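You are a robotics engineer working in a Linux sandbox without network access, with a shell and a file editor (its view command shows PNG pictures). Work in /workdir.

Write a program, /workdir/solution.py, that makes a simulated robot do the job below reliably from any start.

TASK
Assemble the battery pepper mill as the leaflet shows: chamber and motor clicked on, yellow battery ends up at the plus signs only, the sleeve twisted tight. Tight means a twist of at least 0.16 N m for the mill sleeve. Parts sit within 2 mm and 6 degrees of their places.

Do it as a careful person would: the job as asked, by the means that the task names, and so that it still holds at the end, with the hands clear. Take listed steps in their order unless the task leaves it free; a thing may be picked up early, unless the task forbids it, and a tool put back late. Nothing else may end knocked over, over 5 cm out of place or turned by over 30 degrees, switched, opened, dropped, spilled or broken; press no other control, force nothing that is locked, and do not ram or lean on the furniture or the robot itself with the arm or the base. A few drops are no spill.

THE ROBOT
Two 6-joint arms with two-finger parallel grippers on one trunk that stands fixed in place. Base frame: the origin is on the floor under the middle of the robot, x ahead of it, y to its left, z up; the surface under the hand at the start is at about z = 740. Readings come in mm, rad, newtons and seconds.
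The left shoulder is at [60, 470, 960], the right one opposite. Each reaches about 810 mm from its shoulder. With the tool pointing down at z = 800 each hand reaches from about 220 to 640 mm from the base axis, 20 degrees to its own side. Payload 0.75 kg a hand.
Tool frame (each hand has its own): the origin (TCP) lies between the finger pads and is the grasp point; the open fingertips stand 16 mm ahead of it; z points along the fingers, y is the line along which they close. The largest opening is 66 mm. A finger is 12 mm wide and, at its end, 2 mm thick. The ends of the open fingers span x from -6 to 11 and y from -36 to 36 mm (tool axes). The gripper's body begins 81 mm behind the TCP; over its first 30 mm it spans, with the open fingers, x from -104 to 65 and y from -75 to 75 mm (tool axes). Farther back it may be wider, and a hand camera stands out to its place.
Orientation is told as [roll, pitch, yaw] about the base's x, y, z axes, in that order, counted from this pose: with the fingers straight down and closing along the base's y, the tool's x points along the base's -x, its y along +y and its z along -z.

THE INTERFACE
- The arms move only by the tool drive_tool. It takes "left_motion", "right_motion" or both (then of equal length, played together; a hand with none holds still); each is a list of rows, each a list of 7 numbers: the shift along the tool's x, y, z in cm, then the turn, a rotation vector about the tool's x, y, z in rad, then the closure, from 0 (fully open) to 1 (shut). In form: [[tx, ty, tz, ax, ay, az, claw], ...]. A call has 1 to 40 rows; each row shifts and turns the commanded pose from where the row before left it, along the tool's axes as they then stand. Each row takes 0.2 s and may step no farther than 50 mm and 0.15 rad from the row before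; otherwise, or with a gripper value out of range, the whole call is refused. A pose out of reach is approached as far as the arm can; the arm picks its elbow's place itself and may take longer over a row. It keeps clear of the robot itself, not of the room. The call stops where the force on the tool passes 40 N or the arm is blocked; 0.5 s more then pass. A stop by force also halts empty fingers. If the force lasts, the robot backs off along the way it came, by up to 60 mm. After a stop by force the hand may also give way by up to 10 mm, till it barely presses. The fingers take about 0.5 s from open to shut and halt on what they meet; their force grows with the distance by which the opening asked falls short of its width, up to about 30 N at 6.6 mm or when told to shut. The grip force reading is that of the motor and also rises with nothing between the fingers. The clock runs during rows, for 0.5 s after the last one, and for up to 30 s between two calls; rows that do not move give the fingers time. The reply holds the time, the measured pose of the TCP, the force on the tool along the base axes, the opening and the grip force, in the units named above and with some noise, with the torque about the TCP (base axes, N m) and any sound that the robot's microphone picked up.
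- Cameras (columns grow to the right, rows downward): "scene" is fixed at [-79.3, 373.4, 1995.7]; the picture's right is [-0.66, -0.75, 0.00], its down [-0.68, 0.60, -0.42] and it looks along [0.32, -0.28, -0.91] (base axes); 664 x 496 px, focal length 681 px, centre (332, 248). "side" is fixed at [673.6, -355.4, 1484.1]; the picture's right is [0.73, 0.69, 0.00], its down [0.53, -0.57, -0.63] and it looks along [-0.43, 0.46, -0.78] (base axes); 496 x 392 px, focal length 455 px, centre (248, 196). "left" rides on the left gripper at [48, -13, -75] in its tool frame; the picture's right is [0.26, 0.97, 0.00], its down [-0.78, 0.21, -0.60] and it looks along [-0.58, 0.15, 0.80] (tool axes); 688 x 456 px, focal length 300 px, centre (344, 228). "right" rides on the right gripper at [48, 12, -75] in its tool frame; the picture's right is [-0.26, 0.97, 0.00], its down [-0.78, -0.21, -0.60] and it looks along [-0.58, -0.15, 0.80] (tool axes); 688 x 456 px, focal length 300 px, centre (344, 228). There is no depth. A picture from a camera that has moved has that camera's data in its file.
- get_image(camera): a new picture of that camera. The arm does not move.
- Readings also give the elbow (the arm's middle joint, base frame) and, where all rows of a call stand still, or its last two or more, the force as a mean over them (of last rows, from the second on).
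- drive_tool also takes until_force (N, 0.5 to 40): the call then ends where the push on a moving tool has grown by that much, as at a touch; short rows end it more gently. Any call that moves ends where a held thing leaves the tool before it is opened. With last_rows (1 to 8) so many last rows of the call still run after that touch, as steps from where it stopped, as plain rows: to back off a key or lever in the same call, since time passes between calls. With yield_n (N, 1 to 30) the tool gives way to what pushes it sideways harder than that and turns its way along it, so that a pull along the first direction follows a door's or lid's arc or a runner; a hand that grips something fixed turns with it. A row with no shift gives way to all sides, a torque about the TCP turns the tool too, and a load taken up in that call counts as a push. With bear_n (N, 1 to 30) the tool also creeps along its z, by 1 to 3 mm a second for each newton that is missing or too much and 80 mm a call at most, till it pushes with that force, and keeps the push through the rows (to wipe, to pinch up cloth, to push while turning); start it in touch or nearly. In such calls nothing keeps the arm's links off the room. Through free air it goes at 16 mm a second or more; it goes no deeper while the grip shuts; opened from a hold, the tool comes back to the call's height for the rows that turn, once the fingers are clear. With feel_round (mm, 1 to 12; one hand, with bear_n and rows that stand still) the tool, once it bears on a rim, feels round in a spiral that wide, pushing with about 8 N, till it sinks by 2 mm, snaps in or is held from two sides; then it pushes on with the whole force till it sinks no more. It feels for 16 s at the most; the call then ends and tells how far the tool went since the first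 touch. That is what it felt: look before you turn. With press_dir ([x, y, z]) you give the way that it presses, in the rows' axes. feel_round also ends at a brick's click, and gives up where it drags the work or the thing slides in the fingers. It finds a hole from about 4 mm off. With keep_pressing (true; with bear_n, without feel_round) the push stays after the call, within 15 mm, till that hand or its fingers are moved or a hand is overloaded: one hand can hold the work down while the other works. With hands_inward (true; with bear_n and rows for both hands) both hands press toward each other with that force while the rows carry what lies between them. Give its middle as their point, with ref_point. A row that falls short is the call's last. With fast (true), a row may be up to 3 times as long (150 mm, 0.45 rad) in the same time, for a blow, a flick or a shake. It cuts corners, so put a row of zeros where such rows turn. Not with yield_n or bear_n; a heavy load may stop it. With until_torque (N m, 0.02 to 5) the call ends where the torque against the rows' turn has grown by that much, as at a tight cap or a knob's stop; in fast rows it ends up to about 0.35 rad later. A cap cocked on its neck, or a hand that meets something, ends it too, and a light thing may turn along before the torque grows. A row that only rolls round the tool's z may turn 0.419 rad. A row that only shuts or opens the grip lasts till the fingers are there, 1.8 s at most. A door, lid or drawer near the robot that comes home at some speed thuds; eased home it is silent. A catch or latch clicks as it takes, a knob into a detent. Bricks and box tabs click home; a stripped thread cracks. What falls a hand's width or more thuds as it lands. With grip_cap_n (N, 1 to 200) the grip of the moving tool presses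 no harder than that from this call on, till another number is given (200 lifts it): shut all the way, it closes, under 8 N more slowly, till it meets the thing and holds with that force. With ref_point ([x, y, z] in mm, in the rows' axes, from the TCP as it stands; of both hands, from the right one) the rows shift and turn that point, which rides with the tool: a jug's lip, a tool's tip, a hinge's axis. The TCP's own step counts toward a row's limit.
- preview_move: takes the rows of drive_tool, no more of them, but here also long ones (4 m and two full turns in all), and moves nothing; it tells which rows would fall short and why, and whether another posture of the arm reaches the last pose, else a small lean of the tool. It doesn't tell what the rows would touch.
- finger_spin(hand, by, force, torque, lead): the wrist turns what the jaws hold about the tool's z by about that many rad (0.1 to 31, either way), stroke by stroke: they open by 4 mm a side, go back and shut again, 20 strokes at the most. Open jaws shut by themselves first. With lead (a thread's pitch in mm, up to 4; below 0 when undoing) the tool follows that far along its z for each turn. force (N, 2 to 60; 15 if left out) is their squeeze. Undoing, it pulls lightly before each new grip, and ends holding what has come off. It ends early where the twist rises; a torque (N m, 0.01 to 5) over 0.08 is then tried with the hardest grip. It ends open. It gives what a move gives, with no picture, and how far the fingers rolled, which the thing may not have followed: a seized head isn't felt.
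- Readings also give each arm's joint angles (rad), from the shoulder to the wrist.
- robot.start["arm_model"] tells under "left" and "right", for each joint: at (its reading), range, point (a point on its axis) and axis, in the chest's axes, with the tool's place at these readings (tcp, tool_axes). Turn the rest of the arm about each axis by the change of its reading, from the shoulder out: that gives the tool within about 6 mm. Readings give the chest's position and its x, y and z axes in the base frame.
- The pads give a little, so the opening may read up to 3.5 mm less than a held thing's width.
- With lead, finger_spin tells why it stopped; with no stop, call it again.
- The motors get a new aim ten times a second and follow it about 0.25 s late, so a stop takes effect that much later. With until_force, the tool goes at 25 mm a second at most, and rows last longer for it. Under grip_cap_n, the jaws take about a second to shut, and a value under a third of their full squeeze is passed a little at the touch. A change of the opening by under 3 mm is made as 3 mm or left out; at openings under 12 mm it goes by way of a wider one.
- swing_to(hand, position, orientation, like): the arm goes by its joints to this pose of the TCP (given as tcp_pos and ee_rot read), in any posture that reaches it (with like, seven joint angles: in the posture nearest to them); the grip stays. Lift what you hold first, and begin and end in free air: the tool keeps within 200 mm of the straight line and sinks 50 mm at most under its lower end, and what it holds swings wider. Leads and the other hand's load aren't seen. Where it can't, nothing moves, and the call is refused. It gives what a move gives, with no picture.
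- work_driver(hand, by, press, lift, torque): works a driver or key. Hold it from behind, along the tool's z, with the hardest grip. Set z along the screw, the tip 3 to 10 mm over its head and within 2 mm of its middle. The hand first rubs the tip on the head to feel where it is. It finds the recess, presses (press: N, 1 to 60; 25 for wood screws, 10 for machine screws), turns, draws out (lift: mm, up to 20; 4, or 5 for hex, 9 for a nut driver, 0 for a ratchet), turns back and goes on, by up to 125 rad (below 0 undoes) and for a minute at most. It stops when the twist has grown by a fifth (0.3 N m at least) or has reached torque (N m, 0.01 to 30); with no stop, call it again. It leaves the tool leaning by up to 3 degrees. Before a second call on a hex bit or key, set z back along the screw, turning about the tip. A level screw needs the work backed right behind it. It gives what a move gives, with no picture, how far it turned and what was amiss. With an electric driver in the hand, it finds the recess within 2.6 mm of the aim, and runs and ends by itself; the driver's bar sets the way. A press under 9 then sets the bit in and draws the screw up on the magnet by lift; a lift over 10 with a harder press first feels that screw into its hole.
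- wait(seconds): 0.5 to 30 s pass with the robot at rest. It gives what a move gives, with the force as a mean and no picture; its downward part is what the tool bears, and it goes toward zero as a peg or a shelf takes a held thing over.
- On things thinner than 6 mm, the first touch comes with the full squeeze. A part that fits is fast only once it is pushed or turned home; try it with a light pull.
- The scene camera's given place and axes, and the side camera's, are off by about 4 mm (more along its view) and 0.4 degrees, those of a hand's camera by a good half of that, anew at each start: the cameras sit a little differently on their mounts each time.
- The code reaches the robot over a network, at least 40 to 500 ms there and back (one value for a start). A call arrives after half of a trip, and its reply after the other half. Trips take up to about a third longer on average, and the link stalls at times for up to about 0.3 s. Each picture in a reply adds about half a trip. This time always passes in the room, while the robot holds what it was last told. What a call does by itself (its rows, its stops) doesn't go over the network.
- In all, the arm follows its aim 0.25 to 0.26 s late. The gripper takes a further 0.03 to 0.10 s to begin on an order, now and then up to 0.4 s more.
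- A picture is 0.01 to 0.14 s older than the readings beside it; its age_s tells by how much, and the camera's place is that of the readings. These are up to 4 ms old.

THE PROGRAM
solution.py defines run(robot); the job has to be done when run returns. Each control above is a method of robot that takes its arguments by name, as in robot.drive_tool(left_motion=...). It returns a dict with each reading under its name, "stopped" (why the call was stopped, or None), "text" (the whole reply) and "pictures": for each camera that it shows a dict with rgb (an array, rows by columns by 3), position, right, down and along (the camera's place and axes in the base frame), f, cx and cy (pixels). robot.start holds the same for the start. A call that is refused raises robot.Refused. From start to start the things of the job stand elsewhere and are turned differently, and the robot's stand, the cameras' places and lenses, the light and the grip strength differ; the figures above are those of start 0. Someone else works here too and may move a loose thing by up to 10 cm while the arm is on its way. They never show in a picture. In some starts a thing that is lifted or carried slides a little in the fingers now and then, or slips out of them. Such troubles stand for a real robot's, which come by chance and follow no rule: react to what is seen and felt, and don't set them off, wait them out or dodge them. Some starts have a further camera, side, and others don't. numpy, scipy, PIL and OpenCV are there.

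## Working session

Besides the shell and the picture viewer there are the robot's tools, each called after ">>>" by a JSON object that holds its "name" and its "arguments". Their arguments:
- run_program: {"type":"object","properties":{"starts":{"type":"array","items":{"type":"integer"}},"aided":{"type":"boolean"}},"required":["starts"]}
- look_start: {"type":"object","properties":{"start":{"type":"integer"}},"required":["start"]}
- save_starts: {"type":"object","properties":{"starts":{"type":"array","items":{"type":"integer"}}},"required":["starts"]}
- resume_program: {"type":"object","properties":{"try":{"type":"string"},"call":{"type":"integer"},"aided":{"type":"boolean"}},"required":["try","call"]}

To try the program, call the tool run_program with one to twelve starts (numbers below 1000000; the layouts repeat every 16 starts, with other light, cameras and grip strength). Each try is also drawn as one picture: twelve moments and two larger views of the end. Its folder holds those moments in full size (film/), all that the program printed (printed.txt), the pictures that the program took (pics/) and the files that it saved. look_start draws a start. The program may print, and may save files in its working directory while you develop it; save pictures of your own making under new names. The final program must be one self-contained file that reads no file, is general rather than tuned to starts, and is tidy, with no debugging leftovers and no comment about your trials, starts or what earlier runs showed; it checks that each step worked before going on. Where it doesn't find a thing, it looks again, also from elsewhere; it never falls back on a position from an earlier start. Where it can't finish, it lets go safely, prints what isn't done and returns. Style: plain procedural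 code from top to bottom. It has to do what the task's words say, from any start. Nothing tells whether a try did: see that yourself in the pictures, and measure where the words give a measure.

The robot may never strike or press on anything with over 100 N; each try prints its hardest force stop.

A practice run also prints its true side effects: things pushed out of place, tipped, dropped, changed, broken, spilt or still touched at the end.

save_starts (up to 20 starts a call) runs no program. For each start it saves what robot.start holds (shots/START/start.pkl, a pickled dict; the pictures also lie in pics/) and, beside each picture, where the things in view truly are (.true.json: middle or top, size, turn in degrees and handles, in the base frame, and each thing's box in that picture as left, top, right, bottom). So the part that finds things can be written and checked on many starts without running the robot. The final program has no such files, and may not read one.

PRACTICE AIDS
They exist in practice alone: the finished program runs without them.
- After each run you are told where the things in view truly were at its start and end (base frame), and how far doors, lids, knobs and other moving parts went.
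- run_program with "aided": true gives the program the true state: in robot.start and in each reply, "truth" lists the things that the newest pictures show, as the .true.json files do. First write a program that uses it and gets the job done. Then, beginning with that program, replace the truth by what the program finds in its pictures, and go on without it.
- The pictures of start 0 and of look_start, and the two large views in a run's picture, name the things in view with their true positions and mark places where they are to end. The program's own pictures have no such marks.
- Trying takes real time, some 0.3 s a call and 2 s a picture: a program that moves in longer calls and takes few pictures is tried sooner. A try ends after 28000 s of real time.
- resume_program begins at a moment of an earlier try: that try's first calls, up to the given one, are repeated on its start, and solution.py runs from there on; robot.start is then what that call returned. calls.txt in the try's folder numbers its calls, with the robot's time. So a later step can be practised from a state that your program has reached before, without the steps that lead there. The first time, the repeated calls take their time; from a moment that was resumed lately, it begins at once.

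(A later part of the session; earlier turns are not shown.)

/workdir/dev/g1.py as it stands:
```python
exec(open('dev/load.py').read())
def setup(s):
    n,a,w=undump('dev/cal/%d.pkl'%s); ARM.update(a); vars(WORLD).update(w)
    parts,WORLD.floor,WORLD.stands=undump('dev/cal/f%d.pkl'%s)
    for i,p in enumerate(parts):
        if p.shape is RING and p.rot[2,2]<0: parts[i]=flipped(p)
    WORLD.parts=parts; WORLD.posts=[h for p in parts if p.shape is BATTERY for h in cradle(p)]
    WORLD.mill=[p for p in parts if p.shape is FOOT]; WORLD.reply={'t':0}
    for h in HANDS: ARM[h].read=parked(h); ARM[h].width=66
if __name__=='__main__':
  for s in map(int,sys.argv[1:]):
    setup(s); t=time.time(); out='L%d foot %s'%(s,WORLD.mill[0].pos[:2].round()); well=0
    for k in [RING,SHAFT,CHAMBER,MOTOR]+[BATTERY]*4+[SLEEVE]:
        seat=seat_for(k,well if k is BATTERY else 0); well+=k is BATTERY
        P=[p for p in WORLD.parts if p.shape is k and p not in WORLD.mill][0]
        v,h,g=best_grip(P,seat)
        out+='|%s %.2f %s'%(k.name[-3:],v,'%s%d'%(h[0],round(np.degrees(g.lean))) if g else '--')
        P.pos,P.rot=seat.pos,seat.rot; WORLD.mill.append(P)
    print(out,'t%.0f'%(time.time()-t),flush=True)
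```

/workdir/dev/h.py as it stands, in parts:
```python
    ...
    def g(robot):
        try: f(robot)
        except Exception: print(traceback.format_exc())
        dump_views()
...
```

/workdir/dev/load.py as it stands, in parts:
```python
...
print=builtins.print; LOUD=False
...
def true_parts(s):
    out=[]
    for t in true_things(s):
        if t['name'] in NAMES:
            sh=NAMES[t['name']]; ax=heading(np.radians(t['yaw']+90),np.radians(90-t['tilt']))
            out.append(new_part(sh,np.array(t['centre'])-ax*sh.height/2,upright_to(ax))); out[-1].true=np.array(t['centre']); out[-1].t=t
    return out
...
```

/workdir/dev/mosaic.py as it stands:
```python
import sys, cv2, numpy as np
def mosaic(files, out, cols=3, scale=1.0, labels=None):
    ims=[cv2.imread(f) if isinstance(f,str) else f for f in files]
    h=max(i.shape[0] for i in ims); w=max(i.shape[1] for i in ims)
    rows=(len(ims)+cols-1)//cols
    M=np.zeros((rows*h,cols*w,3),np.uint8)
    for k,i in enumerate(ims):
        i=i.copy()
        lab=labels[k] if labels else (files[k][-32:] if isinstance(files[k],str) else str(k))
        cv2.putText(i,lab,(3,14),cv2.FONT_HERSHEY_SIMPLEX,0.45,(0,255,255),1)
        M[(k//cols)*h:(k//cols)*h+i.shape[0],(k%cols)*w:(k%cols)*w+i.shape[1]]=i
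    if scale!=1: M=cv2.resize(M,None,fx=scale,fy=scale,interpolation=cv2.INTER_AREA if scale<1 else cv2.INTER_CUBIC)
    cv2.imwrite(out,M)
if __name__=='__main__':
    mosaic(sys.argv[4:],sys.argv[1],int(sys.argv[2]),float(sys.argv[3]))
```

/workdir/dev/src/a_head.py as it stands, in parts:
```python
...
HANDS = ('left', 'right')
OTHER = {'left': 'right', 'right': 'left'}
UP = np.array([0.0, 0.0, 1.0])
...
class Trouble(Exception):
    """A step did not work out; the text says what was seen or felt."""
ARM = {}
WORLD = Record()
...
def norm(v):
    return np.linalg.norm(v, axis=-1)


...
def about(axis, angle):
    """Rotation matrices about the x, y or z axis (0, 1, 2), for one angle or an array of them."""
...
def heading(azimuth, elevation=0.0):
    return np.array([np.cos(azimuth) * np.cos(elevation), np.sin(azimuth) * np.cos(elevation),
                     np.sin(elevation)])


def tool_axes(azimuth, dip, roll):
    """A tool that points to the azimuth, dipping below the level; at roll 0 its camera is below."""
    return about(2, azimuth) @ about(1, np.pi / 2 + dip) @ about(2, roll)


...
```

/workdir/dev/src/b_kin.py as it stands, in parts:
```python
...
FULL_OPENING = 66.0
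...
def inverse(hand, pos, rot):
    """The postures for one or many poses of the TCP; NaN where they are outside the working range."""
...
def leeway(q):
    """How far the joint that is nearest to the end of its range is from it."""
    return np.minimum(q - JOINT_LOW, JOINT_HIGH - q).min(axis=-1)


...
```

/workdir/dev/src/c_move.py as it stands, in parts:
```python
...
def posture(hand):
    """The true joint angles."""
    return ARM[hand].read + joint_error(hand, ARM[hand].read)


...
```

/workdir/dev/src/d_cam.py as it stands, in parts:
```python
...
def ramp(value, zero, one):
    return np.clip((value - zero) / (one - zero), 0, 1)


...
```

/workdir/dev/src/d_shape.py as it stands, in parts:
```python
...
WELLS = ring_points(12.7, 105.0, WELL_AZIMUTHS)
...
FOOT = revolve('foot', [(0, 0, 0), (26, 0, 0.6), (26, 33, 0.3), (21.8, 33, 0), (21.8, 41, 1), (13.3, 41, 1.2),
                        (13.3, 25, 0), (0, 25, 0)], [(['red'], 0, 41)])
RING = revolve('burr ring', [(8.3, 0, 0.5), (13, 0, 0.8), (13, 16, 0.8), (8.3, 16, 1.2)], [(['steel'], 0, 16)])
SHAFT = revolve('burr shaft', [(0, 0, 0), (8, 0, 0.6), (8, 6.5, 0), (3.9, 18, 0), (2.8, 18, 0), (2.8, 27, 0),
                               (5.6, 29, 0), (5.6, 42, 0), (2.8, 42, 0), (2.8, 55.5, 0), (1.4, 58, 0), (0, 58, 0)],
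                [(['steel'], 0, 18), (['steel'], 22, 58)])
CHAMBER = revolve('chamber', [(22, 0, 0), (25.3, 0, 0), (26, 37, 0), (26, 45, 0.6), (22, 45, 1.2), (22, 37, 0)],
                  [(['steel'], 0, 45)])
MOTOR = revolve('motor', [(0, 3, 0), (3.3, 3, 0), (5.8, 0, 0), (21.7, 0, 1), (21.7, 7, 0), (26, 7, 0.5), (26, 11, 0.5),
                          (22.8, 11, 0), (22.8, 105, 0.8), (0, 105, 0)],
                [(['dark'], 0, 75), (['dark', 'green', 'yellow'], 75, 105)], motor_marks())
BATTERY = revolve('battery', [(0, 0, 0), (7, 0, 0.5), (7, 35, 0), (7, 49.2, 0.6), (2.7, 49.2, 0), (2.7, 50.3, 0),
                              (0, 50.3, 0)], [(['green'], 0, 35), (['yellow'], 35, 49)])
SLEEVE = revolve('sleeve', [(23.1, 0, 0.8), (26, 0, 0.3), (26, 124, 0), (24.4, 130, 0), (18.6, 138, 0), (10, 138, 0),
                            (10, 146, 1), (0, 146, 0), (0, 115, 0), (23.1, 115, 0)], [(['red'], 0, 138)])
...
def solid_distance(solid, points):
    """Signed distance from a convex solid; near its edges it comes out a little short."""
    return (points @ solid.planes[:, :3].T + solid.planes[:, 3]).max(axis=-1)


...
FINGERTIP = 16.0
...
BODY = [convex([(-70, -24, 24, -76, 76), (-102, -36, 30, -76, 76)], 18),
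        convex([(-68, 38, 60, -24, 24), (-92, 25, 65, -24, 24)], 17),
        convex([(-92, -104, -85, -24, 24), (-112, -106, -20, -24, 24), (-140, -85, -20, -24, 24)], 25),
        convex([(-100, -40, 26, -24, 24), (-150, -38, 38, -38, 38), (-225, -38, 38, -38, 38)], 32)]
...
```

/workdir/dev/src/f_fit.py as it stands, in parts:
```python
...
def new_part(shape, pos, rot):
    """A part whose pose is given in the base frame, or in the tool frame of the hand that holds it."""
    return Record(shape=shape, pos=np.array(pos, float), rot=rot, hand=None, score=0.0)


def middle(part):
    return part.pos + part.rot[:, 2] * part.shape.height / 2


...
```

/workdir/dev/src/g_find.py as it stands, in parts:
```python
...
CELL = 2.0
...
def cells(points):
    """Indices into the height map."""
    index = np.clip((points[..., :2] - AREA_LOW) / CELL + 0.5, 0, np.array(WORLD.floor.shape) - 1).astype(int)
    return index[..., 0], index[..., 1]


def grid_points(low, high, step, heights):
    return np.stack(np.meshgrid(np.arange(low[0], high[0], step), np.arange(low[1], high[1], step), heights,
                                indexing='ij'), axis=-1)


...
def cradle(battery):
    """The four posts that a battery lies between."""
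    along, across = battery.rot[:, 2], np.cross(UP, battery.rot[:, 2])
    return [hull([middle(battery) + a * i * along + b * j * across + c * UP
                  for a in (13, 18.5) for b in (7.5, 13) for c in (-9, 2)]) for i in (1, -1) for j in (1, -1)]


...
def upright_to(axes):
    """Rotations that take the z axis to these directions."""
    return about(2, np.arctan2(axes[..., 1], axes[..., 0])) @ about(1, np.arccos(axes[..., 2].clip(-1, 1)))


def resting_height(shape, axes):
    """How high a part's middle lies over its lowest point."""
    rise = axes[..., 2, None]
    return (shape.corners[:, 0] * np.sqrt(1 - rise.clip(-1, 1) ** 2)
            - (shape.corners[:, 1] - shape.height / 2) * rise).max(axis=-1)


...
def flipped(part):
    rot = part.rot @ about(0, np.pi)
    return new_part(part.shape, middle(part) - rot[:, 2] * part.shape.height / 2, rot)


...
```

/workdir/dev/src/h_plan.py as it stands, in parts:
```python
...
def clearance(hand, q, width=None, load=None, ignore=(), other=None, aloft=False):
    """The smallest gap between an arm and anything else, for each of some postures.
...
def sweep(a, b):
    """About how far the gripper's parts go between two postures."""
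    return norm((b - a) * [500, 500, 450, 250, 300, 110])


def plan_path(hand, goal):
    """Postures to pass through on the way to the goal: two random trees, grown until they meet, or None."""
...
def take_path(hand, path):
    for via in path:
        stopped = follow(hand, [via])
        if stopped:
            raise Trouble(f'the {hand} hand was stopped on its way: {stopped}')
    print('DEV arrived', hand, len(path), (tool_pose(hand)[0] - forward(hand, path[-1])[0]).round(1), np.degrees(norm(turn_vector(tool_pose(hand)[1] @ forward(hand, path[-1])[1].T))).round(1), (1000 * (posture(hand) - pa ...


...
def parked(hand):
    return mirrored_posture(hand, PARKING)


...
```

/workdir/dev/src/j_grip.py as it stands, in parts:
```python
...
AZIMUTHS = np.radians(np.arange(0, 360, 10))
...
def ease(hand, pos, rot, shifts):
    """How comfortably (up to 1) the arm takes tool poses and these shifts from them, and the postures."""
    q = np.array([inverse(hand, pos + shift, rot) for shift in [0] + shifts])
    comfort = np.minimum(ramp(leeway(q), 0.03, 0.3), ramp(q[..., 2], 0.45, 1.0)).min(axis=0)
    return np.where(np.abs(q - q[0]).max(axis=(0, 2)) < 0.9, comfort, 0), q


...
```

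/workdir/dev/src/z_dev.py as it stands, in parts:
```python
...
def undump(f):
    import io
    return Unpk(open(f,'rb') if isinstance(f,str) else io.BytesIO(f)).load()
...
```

```bash
cd /workdir
cat > /tmp/a.py <<'E'
exec(open('dev/g1.py').read().split('if __name__')[0])
setup(0)
xs=np.arange(240,521,20); ys=np.arange(260,-21,-20)
S=np.array([(x,y,740.) for y in ys for x in xs])
def m(hand,h,dip,shifts,roll=(0,np.pi)):
    v=[]
    for r in roll:
      for az in AZIMUTHS:
        rot=np.tile(tool_axes(az,np.radians(dip),r),(len(S),1,1))
        v.append(ease(hand,S+h*UP-4*rot[:,:,2],rot,[s*UP if s>0 else s*rot[:,:,2] for s in shifts])[0])
    return np.nan_to_num(np.max(v,0)).reshape(len(ys),-1)
M=[m('left',191,90,[66]),m('right',76,15,[-60],(0,)),m('right',171,0,[140,-60]),m('right',196,0,[40]),m('left',38,60,[40,-50]),m('left',134,0,[40,-60]),m('right',38,45,[40,-50])]
print('twistL holdR sleeveR battR ringL60 motorL0 ringR45',xs)
for i,y in enumerate(ys): print('%4d'%y,' '.join(''.join(str(int(v*9.9)) for v in A[i]) for A in M))
E
python3 /tmp/a.py
```

```text
twistL holdR sleeveR battR ringL60 motorL0 ringR45 [240 260 280 300 320 340 360 380 400 420 440 460 480 500 520]
 260 999999999999999 000000000000000 100000000000000 322100000000000 999999999999999 999999999999999 000000000000000
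 240 999999999999998 000000000000000 433210000000000 654432100000000 999999999999999 999999999999999 000000000000000
 220 999999999999996 211000000000000 655443100000000 877665421000000 999999999999999 999999999999999 000000000000000
 200 999999999999974 433221000000000 887565421000000 999787644310000 999999999999999 999999999999999 211000000000000
 180 999999999999852 554332100000000 998777654320000 999999876542100 999999999999999 999999999999999 343221000000000
 160 999999999999630 666554332100000 999999876542100 999999998765320 999999999999999 999999999999999 655443210000000
 140 999999999997400 777655543310000 999999987664310 999999999886532 999999999999999 999999999999999 776554332000000
 120 999999999975100 887776554332000 999999999886542 999999999998755 999999999999999 999999999999999 988776543210000
 100 999999999751000 999888776544210 999999999998764 999999999999986 999999999999999 999999999999999 999977755432100
  80 999999997510000 989989867655432 999999999999865 999999999999987 999999999999999 999999999999999 999999876643310
  60 999999974100000 999999987765542 999999999999987 999999999999999 999999999999999 999999999999999 999999998765422
  40 999998640000000 999999998887654 999999999999998 999999999999999 999999999999998 999999999999999 999999999876543
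  20 999875200000000 999999999887666 999999999999999 999999999999999 999999999999986 999999999999999 999999999988664
   0 987530000000000 999999999998776 999999999999999 999999999999999 999999999999864 999999999999998 999999999999876
 -20 653100000000000 999999999989987 999999999999999 999999999999999 999999999998642 999999999999877 999999999999977
```

```bash
cd /workdir; cp -r dev/src /tmp/src_old; cat > dev/src/j_grip.py <<'E'
# ---------------------------------------------------------------- the mill

# The parts in the order of the leaflet, each battery with its well.
ORDER = [(FOOT, 0), (RING, 0), (SHAFT, 0), (CHAMBER, 0), (MOTOR, 0),
         (BATTERY, 0), (BATTERY, 1), (BATTERY, 2), (BATTERY, 3), (SLEEVE, 0)]
# For each part: the height of its lower end over the foot's, and the heights over that at which it first
# has to be in line, at which it meets its opening, and to which it has to come while it is held.
SEATS = {RING: (25, 16, 16, 11), SHAFT: (25, 16, 16, 0), CHAMBER: (34.2, 49, 7, 0), MOTOR: (72, 11, 7, 0),
         BATTERY: (141, 39, 36, 30), SLEEVE: (86, 113, 91, 0)}
THREAD_LENGTH = 3.0


def on_mill(shape):
    return next((part for part in WORLD.mill if part.shape is shape), None)


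def seat_for(shape, well=0):
    """Where a part belongs on the mill. The batteries for the minus wells go in upside down."""
    foot, (height, clear, entry, release) = WORLD.mill[0], SEATS[shape]
    pos = foot.pos + (height + (well > 1) * shape.height) * foot.rot[:, 2]
    if shape is BATTERY:
        pos = pos + (on_mill(MOTOR) or foot).rot @ (WELLS[well] * [1, 1, 0])
    seat = new_part(shape, pos, foot.rot @ about(0, np.pi * (well > 1)))
    seat.clear, seat.hover, seat.entry, seat.release = clear, clear + 25, entry, release
    return seat


# ---------------------------------------------------------------- choosing a grip

WIDTH = {FOOT: 52, RING: 26, SHAFT: 11, CHAMBER: 52, MOTOR: 45.6, BATTERY: 14, SLEEVE: 52}
# For each part: the heights at which it may be held, and how far ahead of the TCP that point may then lie.
GRIPS = {FOOT: ((21,), (5,)), RING: ((13,), (11.5,)), SHAFT: ((35.5,), (11, 14)), CHAMBER: ((35,), (5,)),
         MOTOR: ((62, 80), (4, 10)), BATTERY: ((25.2,), (11.8, 13.5)), SLEEVE: ((85, 105), (4, 10))}
AZIMUTHS = np.radians(np.arange(0, 360, 10))


def opening_for(shape):
    return min(WIDTH[shape] + 24, FULL_OPENING)


def new_grip(shape, lean, roll, height, reach):
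    """A way to hold a part, as its pose in the tool frame. At lean 0 the fingers come from over its top."""
    rot = tool_axes(0.0, np.pi / 2 - lean, roll)
    grip = new_part(shape, [0, 0, reach] - height * rot[2], rot.T)
    grip.reach = reach
    return grip


def grips(shape):
    """All ways to hold a part, each with how well it is liked."""
    heights, reaches = GRIPS[shape]
    for lean, roll, height, reach in itertools.product(np.radians(np.arange(0, 181, 15)), (0, np.pi), heights, reaches):
        grip = new_grip(shape, lean, roll, height, reach)
        skin = grip.pos + shape.skin @ grip.rot.T
        if min(solid_distance(solid, skin).min() for solid in BODY) > 8 and (lean > 0 or roll == 0):
            yield (1 - 0.1 * lean) * (1 if reach == reaches[0] else 0.5), grip


def stand_off(grip):
    """How far the hand has to draw back for its fingertips to be well clear of the part."""
    skin = grip.pos + grip.shape.skin @ grip.rot.T
    return FINGERTIP - skin[np.abs(skin[:, 0]) < 20, 2].min(initial=grip.reach) + 24


def way_out(grip, rot):
    """The shift that takes open fingers clear of a part that they have put on the mill."""
    return 40 * UP if grip.shape is BATTERY else -stand_off(grip) * rot[..., 2]


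def tool_poses(grip, pos, rot):
    """Poses of the tool that go with a grip and the part's pose, turned all round the part's axis."""
    axes = rot @ about(2, AZIMUTHS) @ grip.rot.T
    return pos - axes @ grip.pos, axes


def ease(hand, pos, rot, shifts):
    """How comfortably (up to 1) the arm takes tool poses and these shifts from them, and the postures."""
    q = np.array([inverse(hand, pos + shift, rot) for shift in [0] + shifts])
    comfort = np.minimum(ramp(leeway(q), 0.03, 0.3), ramp(q[..., 2], 0.45, 1.0)).min(axis=0)
    return np.where(np.abs(q - q[0]).max(axis=(0, 2)) < 0.9, comfort, 0), q


def roominess(hand, postures, limits, width, ignore):
    """From 0 to 1: how the gaps round an arm in some postures compare with the least and the ample ones."""
    gaps = [clearance(hand, q, width, ignore=ignore, other=parked(OTHER[hand])) for q in postures]
    return np.sqrt(np.minimum.reduce([ramp(gap, *limit) for gap, limit in zip(gaps, limits)]))


def table_options(hand, grip, place, ignore, least=0.0):
    """For each azimuth: how good a grip is to take a part from a place, or to set it down there (0: no good).

    Also gives the postures at the place, drawn back from it, and lifted.
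    """
    pos, rot = tool_poses(grip, place.pos, upright_to(place.rot[:, 2]))
    value, q = ease(hand, pos, rot, [-stand_off(grip) * rot[..., 2], 40 * UP])
    value *= ramp(-rot[:, 2, 2], 0, 0.4) * (1 - ramp(np.abs(rot[:, 2, 1]), 0.1, 0.7))
    good = value > least
    value[~good] = 0
    if good.any():
        value[good] *= roominess(hand, [q[0, good], q[:2, good].mean(axis=0), q[1, good]],
                                 [(1, 8), (3, 10), (8, 18)], opening_for(grip.shape), ignore)
    return value, q


def seat_options(hand, grip, seat, ignore, least=0.0):
    """For each azimuth: how good a grip is to bring a part to its seat.

    Also gives the postures at the seat, hovering over it, and drawn away from it.
    """
    pos, rot = tool_poses(grip, seat.pos + seat.release * UP, seat.rot)
    value, q = ease(hand, pos, rot, [(seat.hover - seat.release) * UP, way_out(grip, rot)])
    good = value > least
    value[~good] = 0
    if good.any():
        # A finger may come to rest on a battery that is already in.
        tightest = (-5.5, 2) if grip.shape is BATTERY else (0.5, 6)
        value[good] *= roominess(hand, q[:, good], [tightest, (8, 18), (5, 15)], WIDTH[grip.shape] + 5, ignore)
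    return value, q


def takes(part, ignore):
    """The ways to get a part into a hand, the best first: (value, hand, grip)."""
    if part.hand:
        return [(1.0, part.hand, part)]
    ways = [(liking * table_options(hand, grip, part, ignore)[0].max(), hand, grip)
            for liking, grip in grips(part.shape) for hand in HANDS]
    return sorted((way for way in ways if way[0] > 0), key=lambda way: -way[0])


def best_way(ways, options, goal, ignore, least=0.0):
    """Of some ways to take a part, the best one that also brings it to a goal: (value, hand, grip)."""
    best = (least, None, None)
    for value, hand, grip in ways:
        if value > best[0]:
            value *= options(hand, grip, goal, ignore, best[0] / value)[0].max()
            best = max(best, (value, hand, grip), key=lambda way: way[0])
    return best


def choose(hand, value, q, task):
    """The best of the options that the arm can get to; it goes there. Gives the option's index."""
    for i in np.argsort(-np.where(value > 0, value - np.nan_to_num(sweep(q, posture(hand))) / 20000, -9))[:4]:
        path = plan_path(hand, q[i]) if value[i] > 0 else None
        if path:
            take_path(hand, path)
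            return i
    raise Trouble(f'the {hand} hand finds no way to {task}')


# ---------------------------------------------------------------- room on the table

def room_at(points, ignore):
    """The level distance from some points to the nearest thing that stands or lies on the table."""
    things = [part.pos + part.shape.skin @ part.rot.T for part in WORLD.parts if part not in ignore and not part.hand]
    things = np.concatenate(things + [post.corners for post in WORLD.posts] + [np.zeros((1, 3))])
    room = norm(points[..., None, :2] - things[:, :2]).min(axis=-1)
    return np.minimum.reduce([room] + [solid_distance(stand, points) for stand in WORLD.stands])


def level_room(points):
    """The distance from some points to the nearest edge of a board."""
    edges = ndimage.maximum_filter(WORLD.floor, 3) != ndimage.minimum_filter(WORLD.floor, 3)
    return CELL * ndimage.distance_transform_edt(~edges)[cells(points)]


def floor_spots(low, high, step):
    spots = grid_points(low, high, step, [0.0]).reshape(-1, 3)
    spots[:, 2] = WORLD.floor[cells(spots)]
    return spots


def table_places(part):
    """Free, level places to set a part down at, standing or lying."""
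    shape, spots = part.shape, floor_spots((260, -120), (490, 400), 15.0)
    worth = np.minimum(room_at(spots, [part]), 110) + np.minimum(level_room(spots), 15 + shape.height / 2)
    worth -= 0.15 * norm(spots[:, :2] - [360, 80])
    for fixed in WORLD.mill[:1]:
        worth -= (170 - norm(spots - fixed.pos)).clip(min=0)
    for _ in range(6):
        spot = spots[worth.argmax()]
        worth[norm(spots - spot) < 70] = -np.inf
        for axis in [UP] * (shape is not BATTERY) + list(heading(AZIMUTHS[::3], 0 * AZIMUTHS[::3]).T):
            place = new_part(shape, spot + resting_height(shape, axis) * UP - axis * shape.height / 2, upright_to(axis))
            skin = place.pos + shape.skin @ place.rot.T
            if room_at(skin, [part]).min() > 25 and level_room(skin).min() > 6:
                yield place


def stopover(part, onward):
    """The best way to take a part to a place on the table: (value, hand, grip, place).

    Onward is a function that tells how good a place is for going on from there.
    """
    ways, best = takes(part, [part]), (0.0, None, None, None)
    for place in table_places(part) if ways else ():
        value, hand, grip = best_way(ways, table_options, place, [part], best[0])
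        if hand:
            best = max(best, (min(value, onward(place)), hand, grip, place), key=lambda way: way[0])
            if best[0] > min(0.7 * ways[0][0], 0.3):
                break
    return best


TURNER, HOLDER = 'left', 'right'
TURNING_GRIP = new_grip(SLEEVE, 0.0, 0.0, 105, 4)
HOLDING_GRIPS = [new_grip(MOTOR, np.radians(lean), 0.0, 5, 5) for lean in (80, 75, 70)]


def mill_worth(spots):
    """From 0 to 1: how good some spots are for the mill to stand at, for both arms' reach and for room."""
    value = np.ones(len(spots))
    for hand, grip in ((TURNER, TURNING_GRIP), (HOLDER, HOLDING_GRIPS[1])):
        pos, rot = tool_poses(grip, spots[:, None] + SEATS[grip.shape][0] * UP, np.eye(3))
        rot = np.tile(rot, (len(spots), 1, 1))
        comfort = ease(hand, pos.reshape(-1, 3), rot, [-stand_off(grip) * rot[..., 2]])[0]
        value = np.minimum(value, comfort.reshape(len(spots), -1).max(axis=1))
    for part in WORLD.parts:
        if part.shape in (MOTOR, BATTERY, SLEEVE) and part not in WORLD.mill and not part.hand:
            value *= 0.2 + 0.8 * ramp(norm(spots - middle(part)), 80, 100 if part.shape is MOTOR else 125)
    own = WORLD.mill + [part for part in WORLD.parts if part.shape is FOOT]
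    return value * ramp(room_at(spots, own), 32, 65) * ramp(level_room(spots), 25, 36)
E
cat > dev/g1.py <<'E'
exec(open('dev/load.py').read())
def setup(s):
    n,a,w=undump('dev/cal/%d.pkl'%s); ARM.update(a); vars(WORLD).update(w)
    parts,WORLD.floor,WORLD.stands=undump('dev/cal/f%d.pkl'%s)
    T=true_parts(s)
    for i,p in enumerate(parts):
        if p.shape is RING and p.rot[2,2]<0: parts[i]=p=flipped(p)
        if p.shape in (RING,CHAMBER):
            t=[t for t in T if t.shape is p.shape][0]
            if t.t['tilt']<1: parts[i]=t
    WORLD.parts=parts; WORLD.posts=[h for p in parts if p.shape is BATTERY for h in cradle(p)]
    WORLD.mill=[]; WORLD.reply={'t':0}
    for h in HANDS: ARM[h].read=parked(h); ARM[h].width=66
def nm(h,g): return '%s%d/%g'%(h[0],round(np.degrees(np.arccos(-g.rot[2,2]))),g.reach) if g else '--'
if __name__=='__main__':
  for s in map(int,sys.argv[1:]):
    setup(s); t=time.time(); foot=[p for p in WORLD.parts if p.shape is FOOT][0]
    spots=floor_spots((260,20),(450,200),10.); w=mill_worth(spots); here=mill_worth(foot.pos[None])[0]
    out='L%d foot %s %.2f -> %s %.2f'%(s,foot.pos[:2].round(),here,spots[w.argmax()][:2],w.max())
    if here<min(0.5,0.75*w.max()):
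        pl=new_part(FOOT,spots[w.argmax()],np.eye(3)); v,h,g=best_way(takes(foot,[foot]),table_options,pl,[foot]); out+=' move %.2f %s'%(v,nm(h,g)); foot.pos,foot.rot=pl.pos,pl.rot
    WORLD.mill=[foot]
    for k,well in ORDER[1:]:
        seat=seat_for(k,well)
        (v,h,g),P=max(((best_way(takes(p,[p]),seat_options,seat,[p]),p) for p in WORLD.parts if p.shape is k and p not in WORLD.mill),key=lambda x:x[0][0])
        out+='|%s %.2f %s'%(k.name[-3:],v,nm(h,g))
        if v<0.1:
            t0=time.time(); v,h,g,pl=stopover(P,lambda pl:best_way(takes(pl,[P]),seat_options,seat,[P])[0]); out+=' RELAY %.2f %s %s t%.0f'%(v,nm(h,g),middle(pl).round() if pl else '',time.time()-t0)
        P.pos,P.rot=seat.pos,seat.rot; WORLD.mill.append(P)
    print(out,'t%.0f'%(time.time()-t),flush=True)
E
export OMP_NUM_THREADS=1; (python3 dev/g1.py 0 1 2 3 4 5 6 7 > /tmp/o1 2>&1 &) ; timeout 560 python3 dev/g1.py 8 9 10 11 12 13 14 15 > /tmp/o2 2>&1; sleep 10; cat /tmp/o1 /tmp/o2
```

```text
L0 foot [369. 134.] 0.31 -> [370. 100.] 0.64 move 1.00 l0/5|ing 0.67 l0/11.5|aft 1.00 l0/11|ber 1.00 l0/5|tor 0.84 l90/4|ery 0.37 r90/11.8|ery 0.35 r90/11.8|ery 0.27 r90/11.8|ery 0.32 r90/11.8|eve 0.87 r75/4 t21
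L1 foot [469. 132.] 0.13 -> [260.  20.] 1.00 move 0.97 l15/5|ing 0.16 l30/11.5|aft 0.97 l15/11|ber 1.00 l0/5|tor 0.84 l90/4|ery 0.34 r90/11.8|ery 0.34 r90/11.8|ery 0.17 l90/11.8|ery 0.19 r90/11.8|eve 0.13 l75/10 t14
L2 foot [397.  44.] 0.10 -> [260.  20.] 1.00 move 0.97 l15/5|ing 0.67 l0/11.5|aft 1.00 l0/11|ber 1.00 l0/5|tor 0.84 l90/4|ery 0.27 r90/11.8|ery 0.26 r90/11.8|ery 0.19 r90/13.5|ery 0.23 r90/13.5|eve 0.84 r90/4 t16
L3 foot [474. 202.] 0.00 -> [260.  20.] 1.00 move 1.00 l0/5|ing 0.15 l30/11.5|aft 1.00 l0/11|ber 1.00 l0/5|tor 0.29 l90/10|ery 0.24 r90/13.5|ery 0.23 r90/13.5|ery 0.11 l90/11.8|ery 0.13 r90/13.5|eve 0.02 r105/10 RELAY 0.00 --  t1 t14
L4 foot [507. 113.] 0.00 -> [260.  20.] 1.00 move 0.95 l30/5|ing 0.67 l0/11.5|aft 0.95 l30/11|ber 1.00 l0/5|tor 0.57 l90/4|ery 0.32 r90/11.8|ery 0.29 r90/11.8|ery 0.14 r105/13.5|ery 0.14 r105/13.5|eve 0.69 r60/4 t11
L5 foot [496.  47.] 0.00 -> [260.  20.] 1.00 move 0.93 l30/5|ing 0.49 l15/11.5|aft 0.97 l15/11|ber 0.95 l30/5|tor 0.75 l90/4|ery 0.33 r90/11.8|ery 0.29 r90/11.8|ery 0.23 r90/11.8|ery 0.23 r90/13.5|eve 0.68 r90/4 t13
L6 foot [372.  83.] 0.74 -> [270.  90.] 0.98|ing 0.67 l0/11.5|aft 1.00 l0/11|ber 1.00 l0/5|tor 0.84 l90/4|ery 0.33 r90/11.8|ery 0.31 r90/11.8|ery 0.26 r90/11.8|ery 0.25 r90/11.8|eve 0.92 r45/4 t17
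L7 foot [429.  -6.] 0.00 -> [260.  20.] 1.00 move 0.95 r30/5|ing 0.57 l0/11.5|aft 0.95 r30/11|ber 0.95 l30/5|tor 0.36 l90/10|ery 0.38 r90/11.8|ery 0.37 r90/11.8|ery 0.29 r90/11.8|ery 0.32 r90/11.8|eve 0.92 r45/4 t16
L8 foot [408.  74.] 0.43 -> [260.  60.] 1.00 move 0.97 l15/5|ing 0.67 l0/11.5|aft 1.00 l0/11|ber 0.97 l15/5|tor 0.74 l90/4|ery 0.32 r90/11.8|ery 0.31 r90/11.8|ery 0.23 r90/11.8|ery 0.24 r90/13.5|eve 0.65 r90/4 t17
L9 foot [503.  25.] 0.00 -> [260.  20.] 1.00 move 0.72 l30/5|ing 0.67 l0/11.5|aft 0.97 r15/11|ber 0.98 l0/5|tor 0.87 l75/4|ery 0.35 r90/11.8|ery 0.31 r90/11.8|ery 0.24 r90/11.8|ery 0.26 r90/11.8|eve 0.13 r105/10 t14
L10 foot [387. 167.] 0.22 -> [260.  90.] 0.48 move 1.00 l0/5|ing 0.67 l0/11.5|aft 1.00 l0/11|ber 1.00 l0/5|tor 0.89 l45/4|ery 0.32 r90/11.8|ery 0.25 r90/11.8|ery 0.30 l90/11.8|ery 0.24 r90/13.5|eve 0.90 r45/4 t20
L11 foot [448. 130.] 0.29 -> [260.  40.] 1.00 move 1.00 l0/5|ing 0.67 l0/11.5|aft 1.00 l0/11|ber 1.00 l0/5|tor 0.92 l45/4|ery 0.35 r90/11.8|ery 0.32 r90/11.8|ery 0.23 r90/11.8|ery 0.27 r90/11.8|eve 0.87 r75/4 t17
L12 foot [407.  28.] 0.00 -> [260.  20.] 1.00 move 0.97 l15/5|ing 0.67 l0/11.5|aft 0.00 -- RELAY 0.17 l105/14 [260. 195. 748.] t2|ber 1.00 l0/5|tor 0.64 r60/4|ery 0.31 r90/11.8|ery 0.27 r90/11.8|ery 0.21 r90/11.8|ery 0.25 r90/11.8|eve 0.87 r75/4 t18
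L13 foot [481.  74.] 0.00 -> [260.  20.] 0.96 move 0.95 l30/5|ing 0.67 l0/11.5|aft 1.00 l0/11|ber 1.00 l0/5|tor 0.84 l90/4|ery 0.34 r90/11.8|ery 0.34 r90/11.8|ery 0.24 r90/11.8|ery 0.27 r90/11.8|eve 0.60 r90/4 t13
L14 foot [408.  86.] 0.07 -> [260.  20.] 1.00 move 1.00 l0/5|ing 0.67 l0/11.5|aft 0.95 l30/11|ber 1.00 l0/5|tor 0.55 l90/4|ery 0.27 r90/11.8|ery 0.26 r90/11.8|ery 0.19 r90/13.5|ery 0.24 r90/13.5|eve 0.84 r90/4 t16
L15 foot [488. 142.] 0.00 -> [260.  20.] 1.00 move 0.97 l15/5|ing 0.31 l30/11.5|aft 1.00 l0/11|ber 1.00 l0/5|tor 0.84 l90/4|ery 0.28 r90/11.8|ery 0.19 l90/11.8|ery 0.05 r90/11.8 RELAY 0.00 --  t2|ery 0.00 -- RELAY 0.00 --  t1|eve 0.93 r30/4 t18
```

```bash
cd /workdir; ls dev dev/src; wc -l dev/src/*
```

```text
dev:
ba2.py
ba3.py
base0.py
base1.py
build.py
cal
d1.py
e1.py
e2.py
e3.py
e4.py
e5.py
e6.py
e7.py
e8.py
e9.py
extra6.txt
fitcal.py
g1.py
h.py
hough.py
kin.py
load.py
m1.png
m2.png
mosaic.py
p1.py
p2.py
plot.py
recal.py
sf.py
sfm.py
sfm_004_start0_left.pkl
sfm_004_start0_right.pkl
sfm_004_start6_left.pkl
sfm_004_start6_right.pkl
src
survey_design.py

dev/src:
a_head.py
b_kin.py
c_move.py
d_cam.py
d_shape.py
e_cal.py
f_fit.py
g_find.py
h_plan.py
i_look.py
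j_grip.py
k_pick.py
l_place.py
z_dev.py
   92 dev/src/a_head.py
   90 dev/src/b_kin.py
  135 dev/src/c_move.py
  109 dev/src/d_cam.py
  149 dev/src/d_shape.py
  148 dev/src/e_cal.py
  206 dev/src/f_fit.py
  217 dev/src/g_find.py
  156 dev/src/h_plan.py
   77 dev/src/i_look.py
  221 dev/src/j_grip.py
   89 dev/src/k_pick.py
  101 dev/src/l_place.py
   51 dev/src/z_dev.py
 1841 total
```

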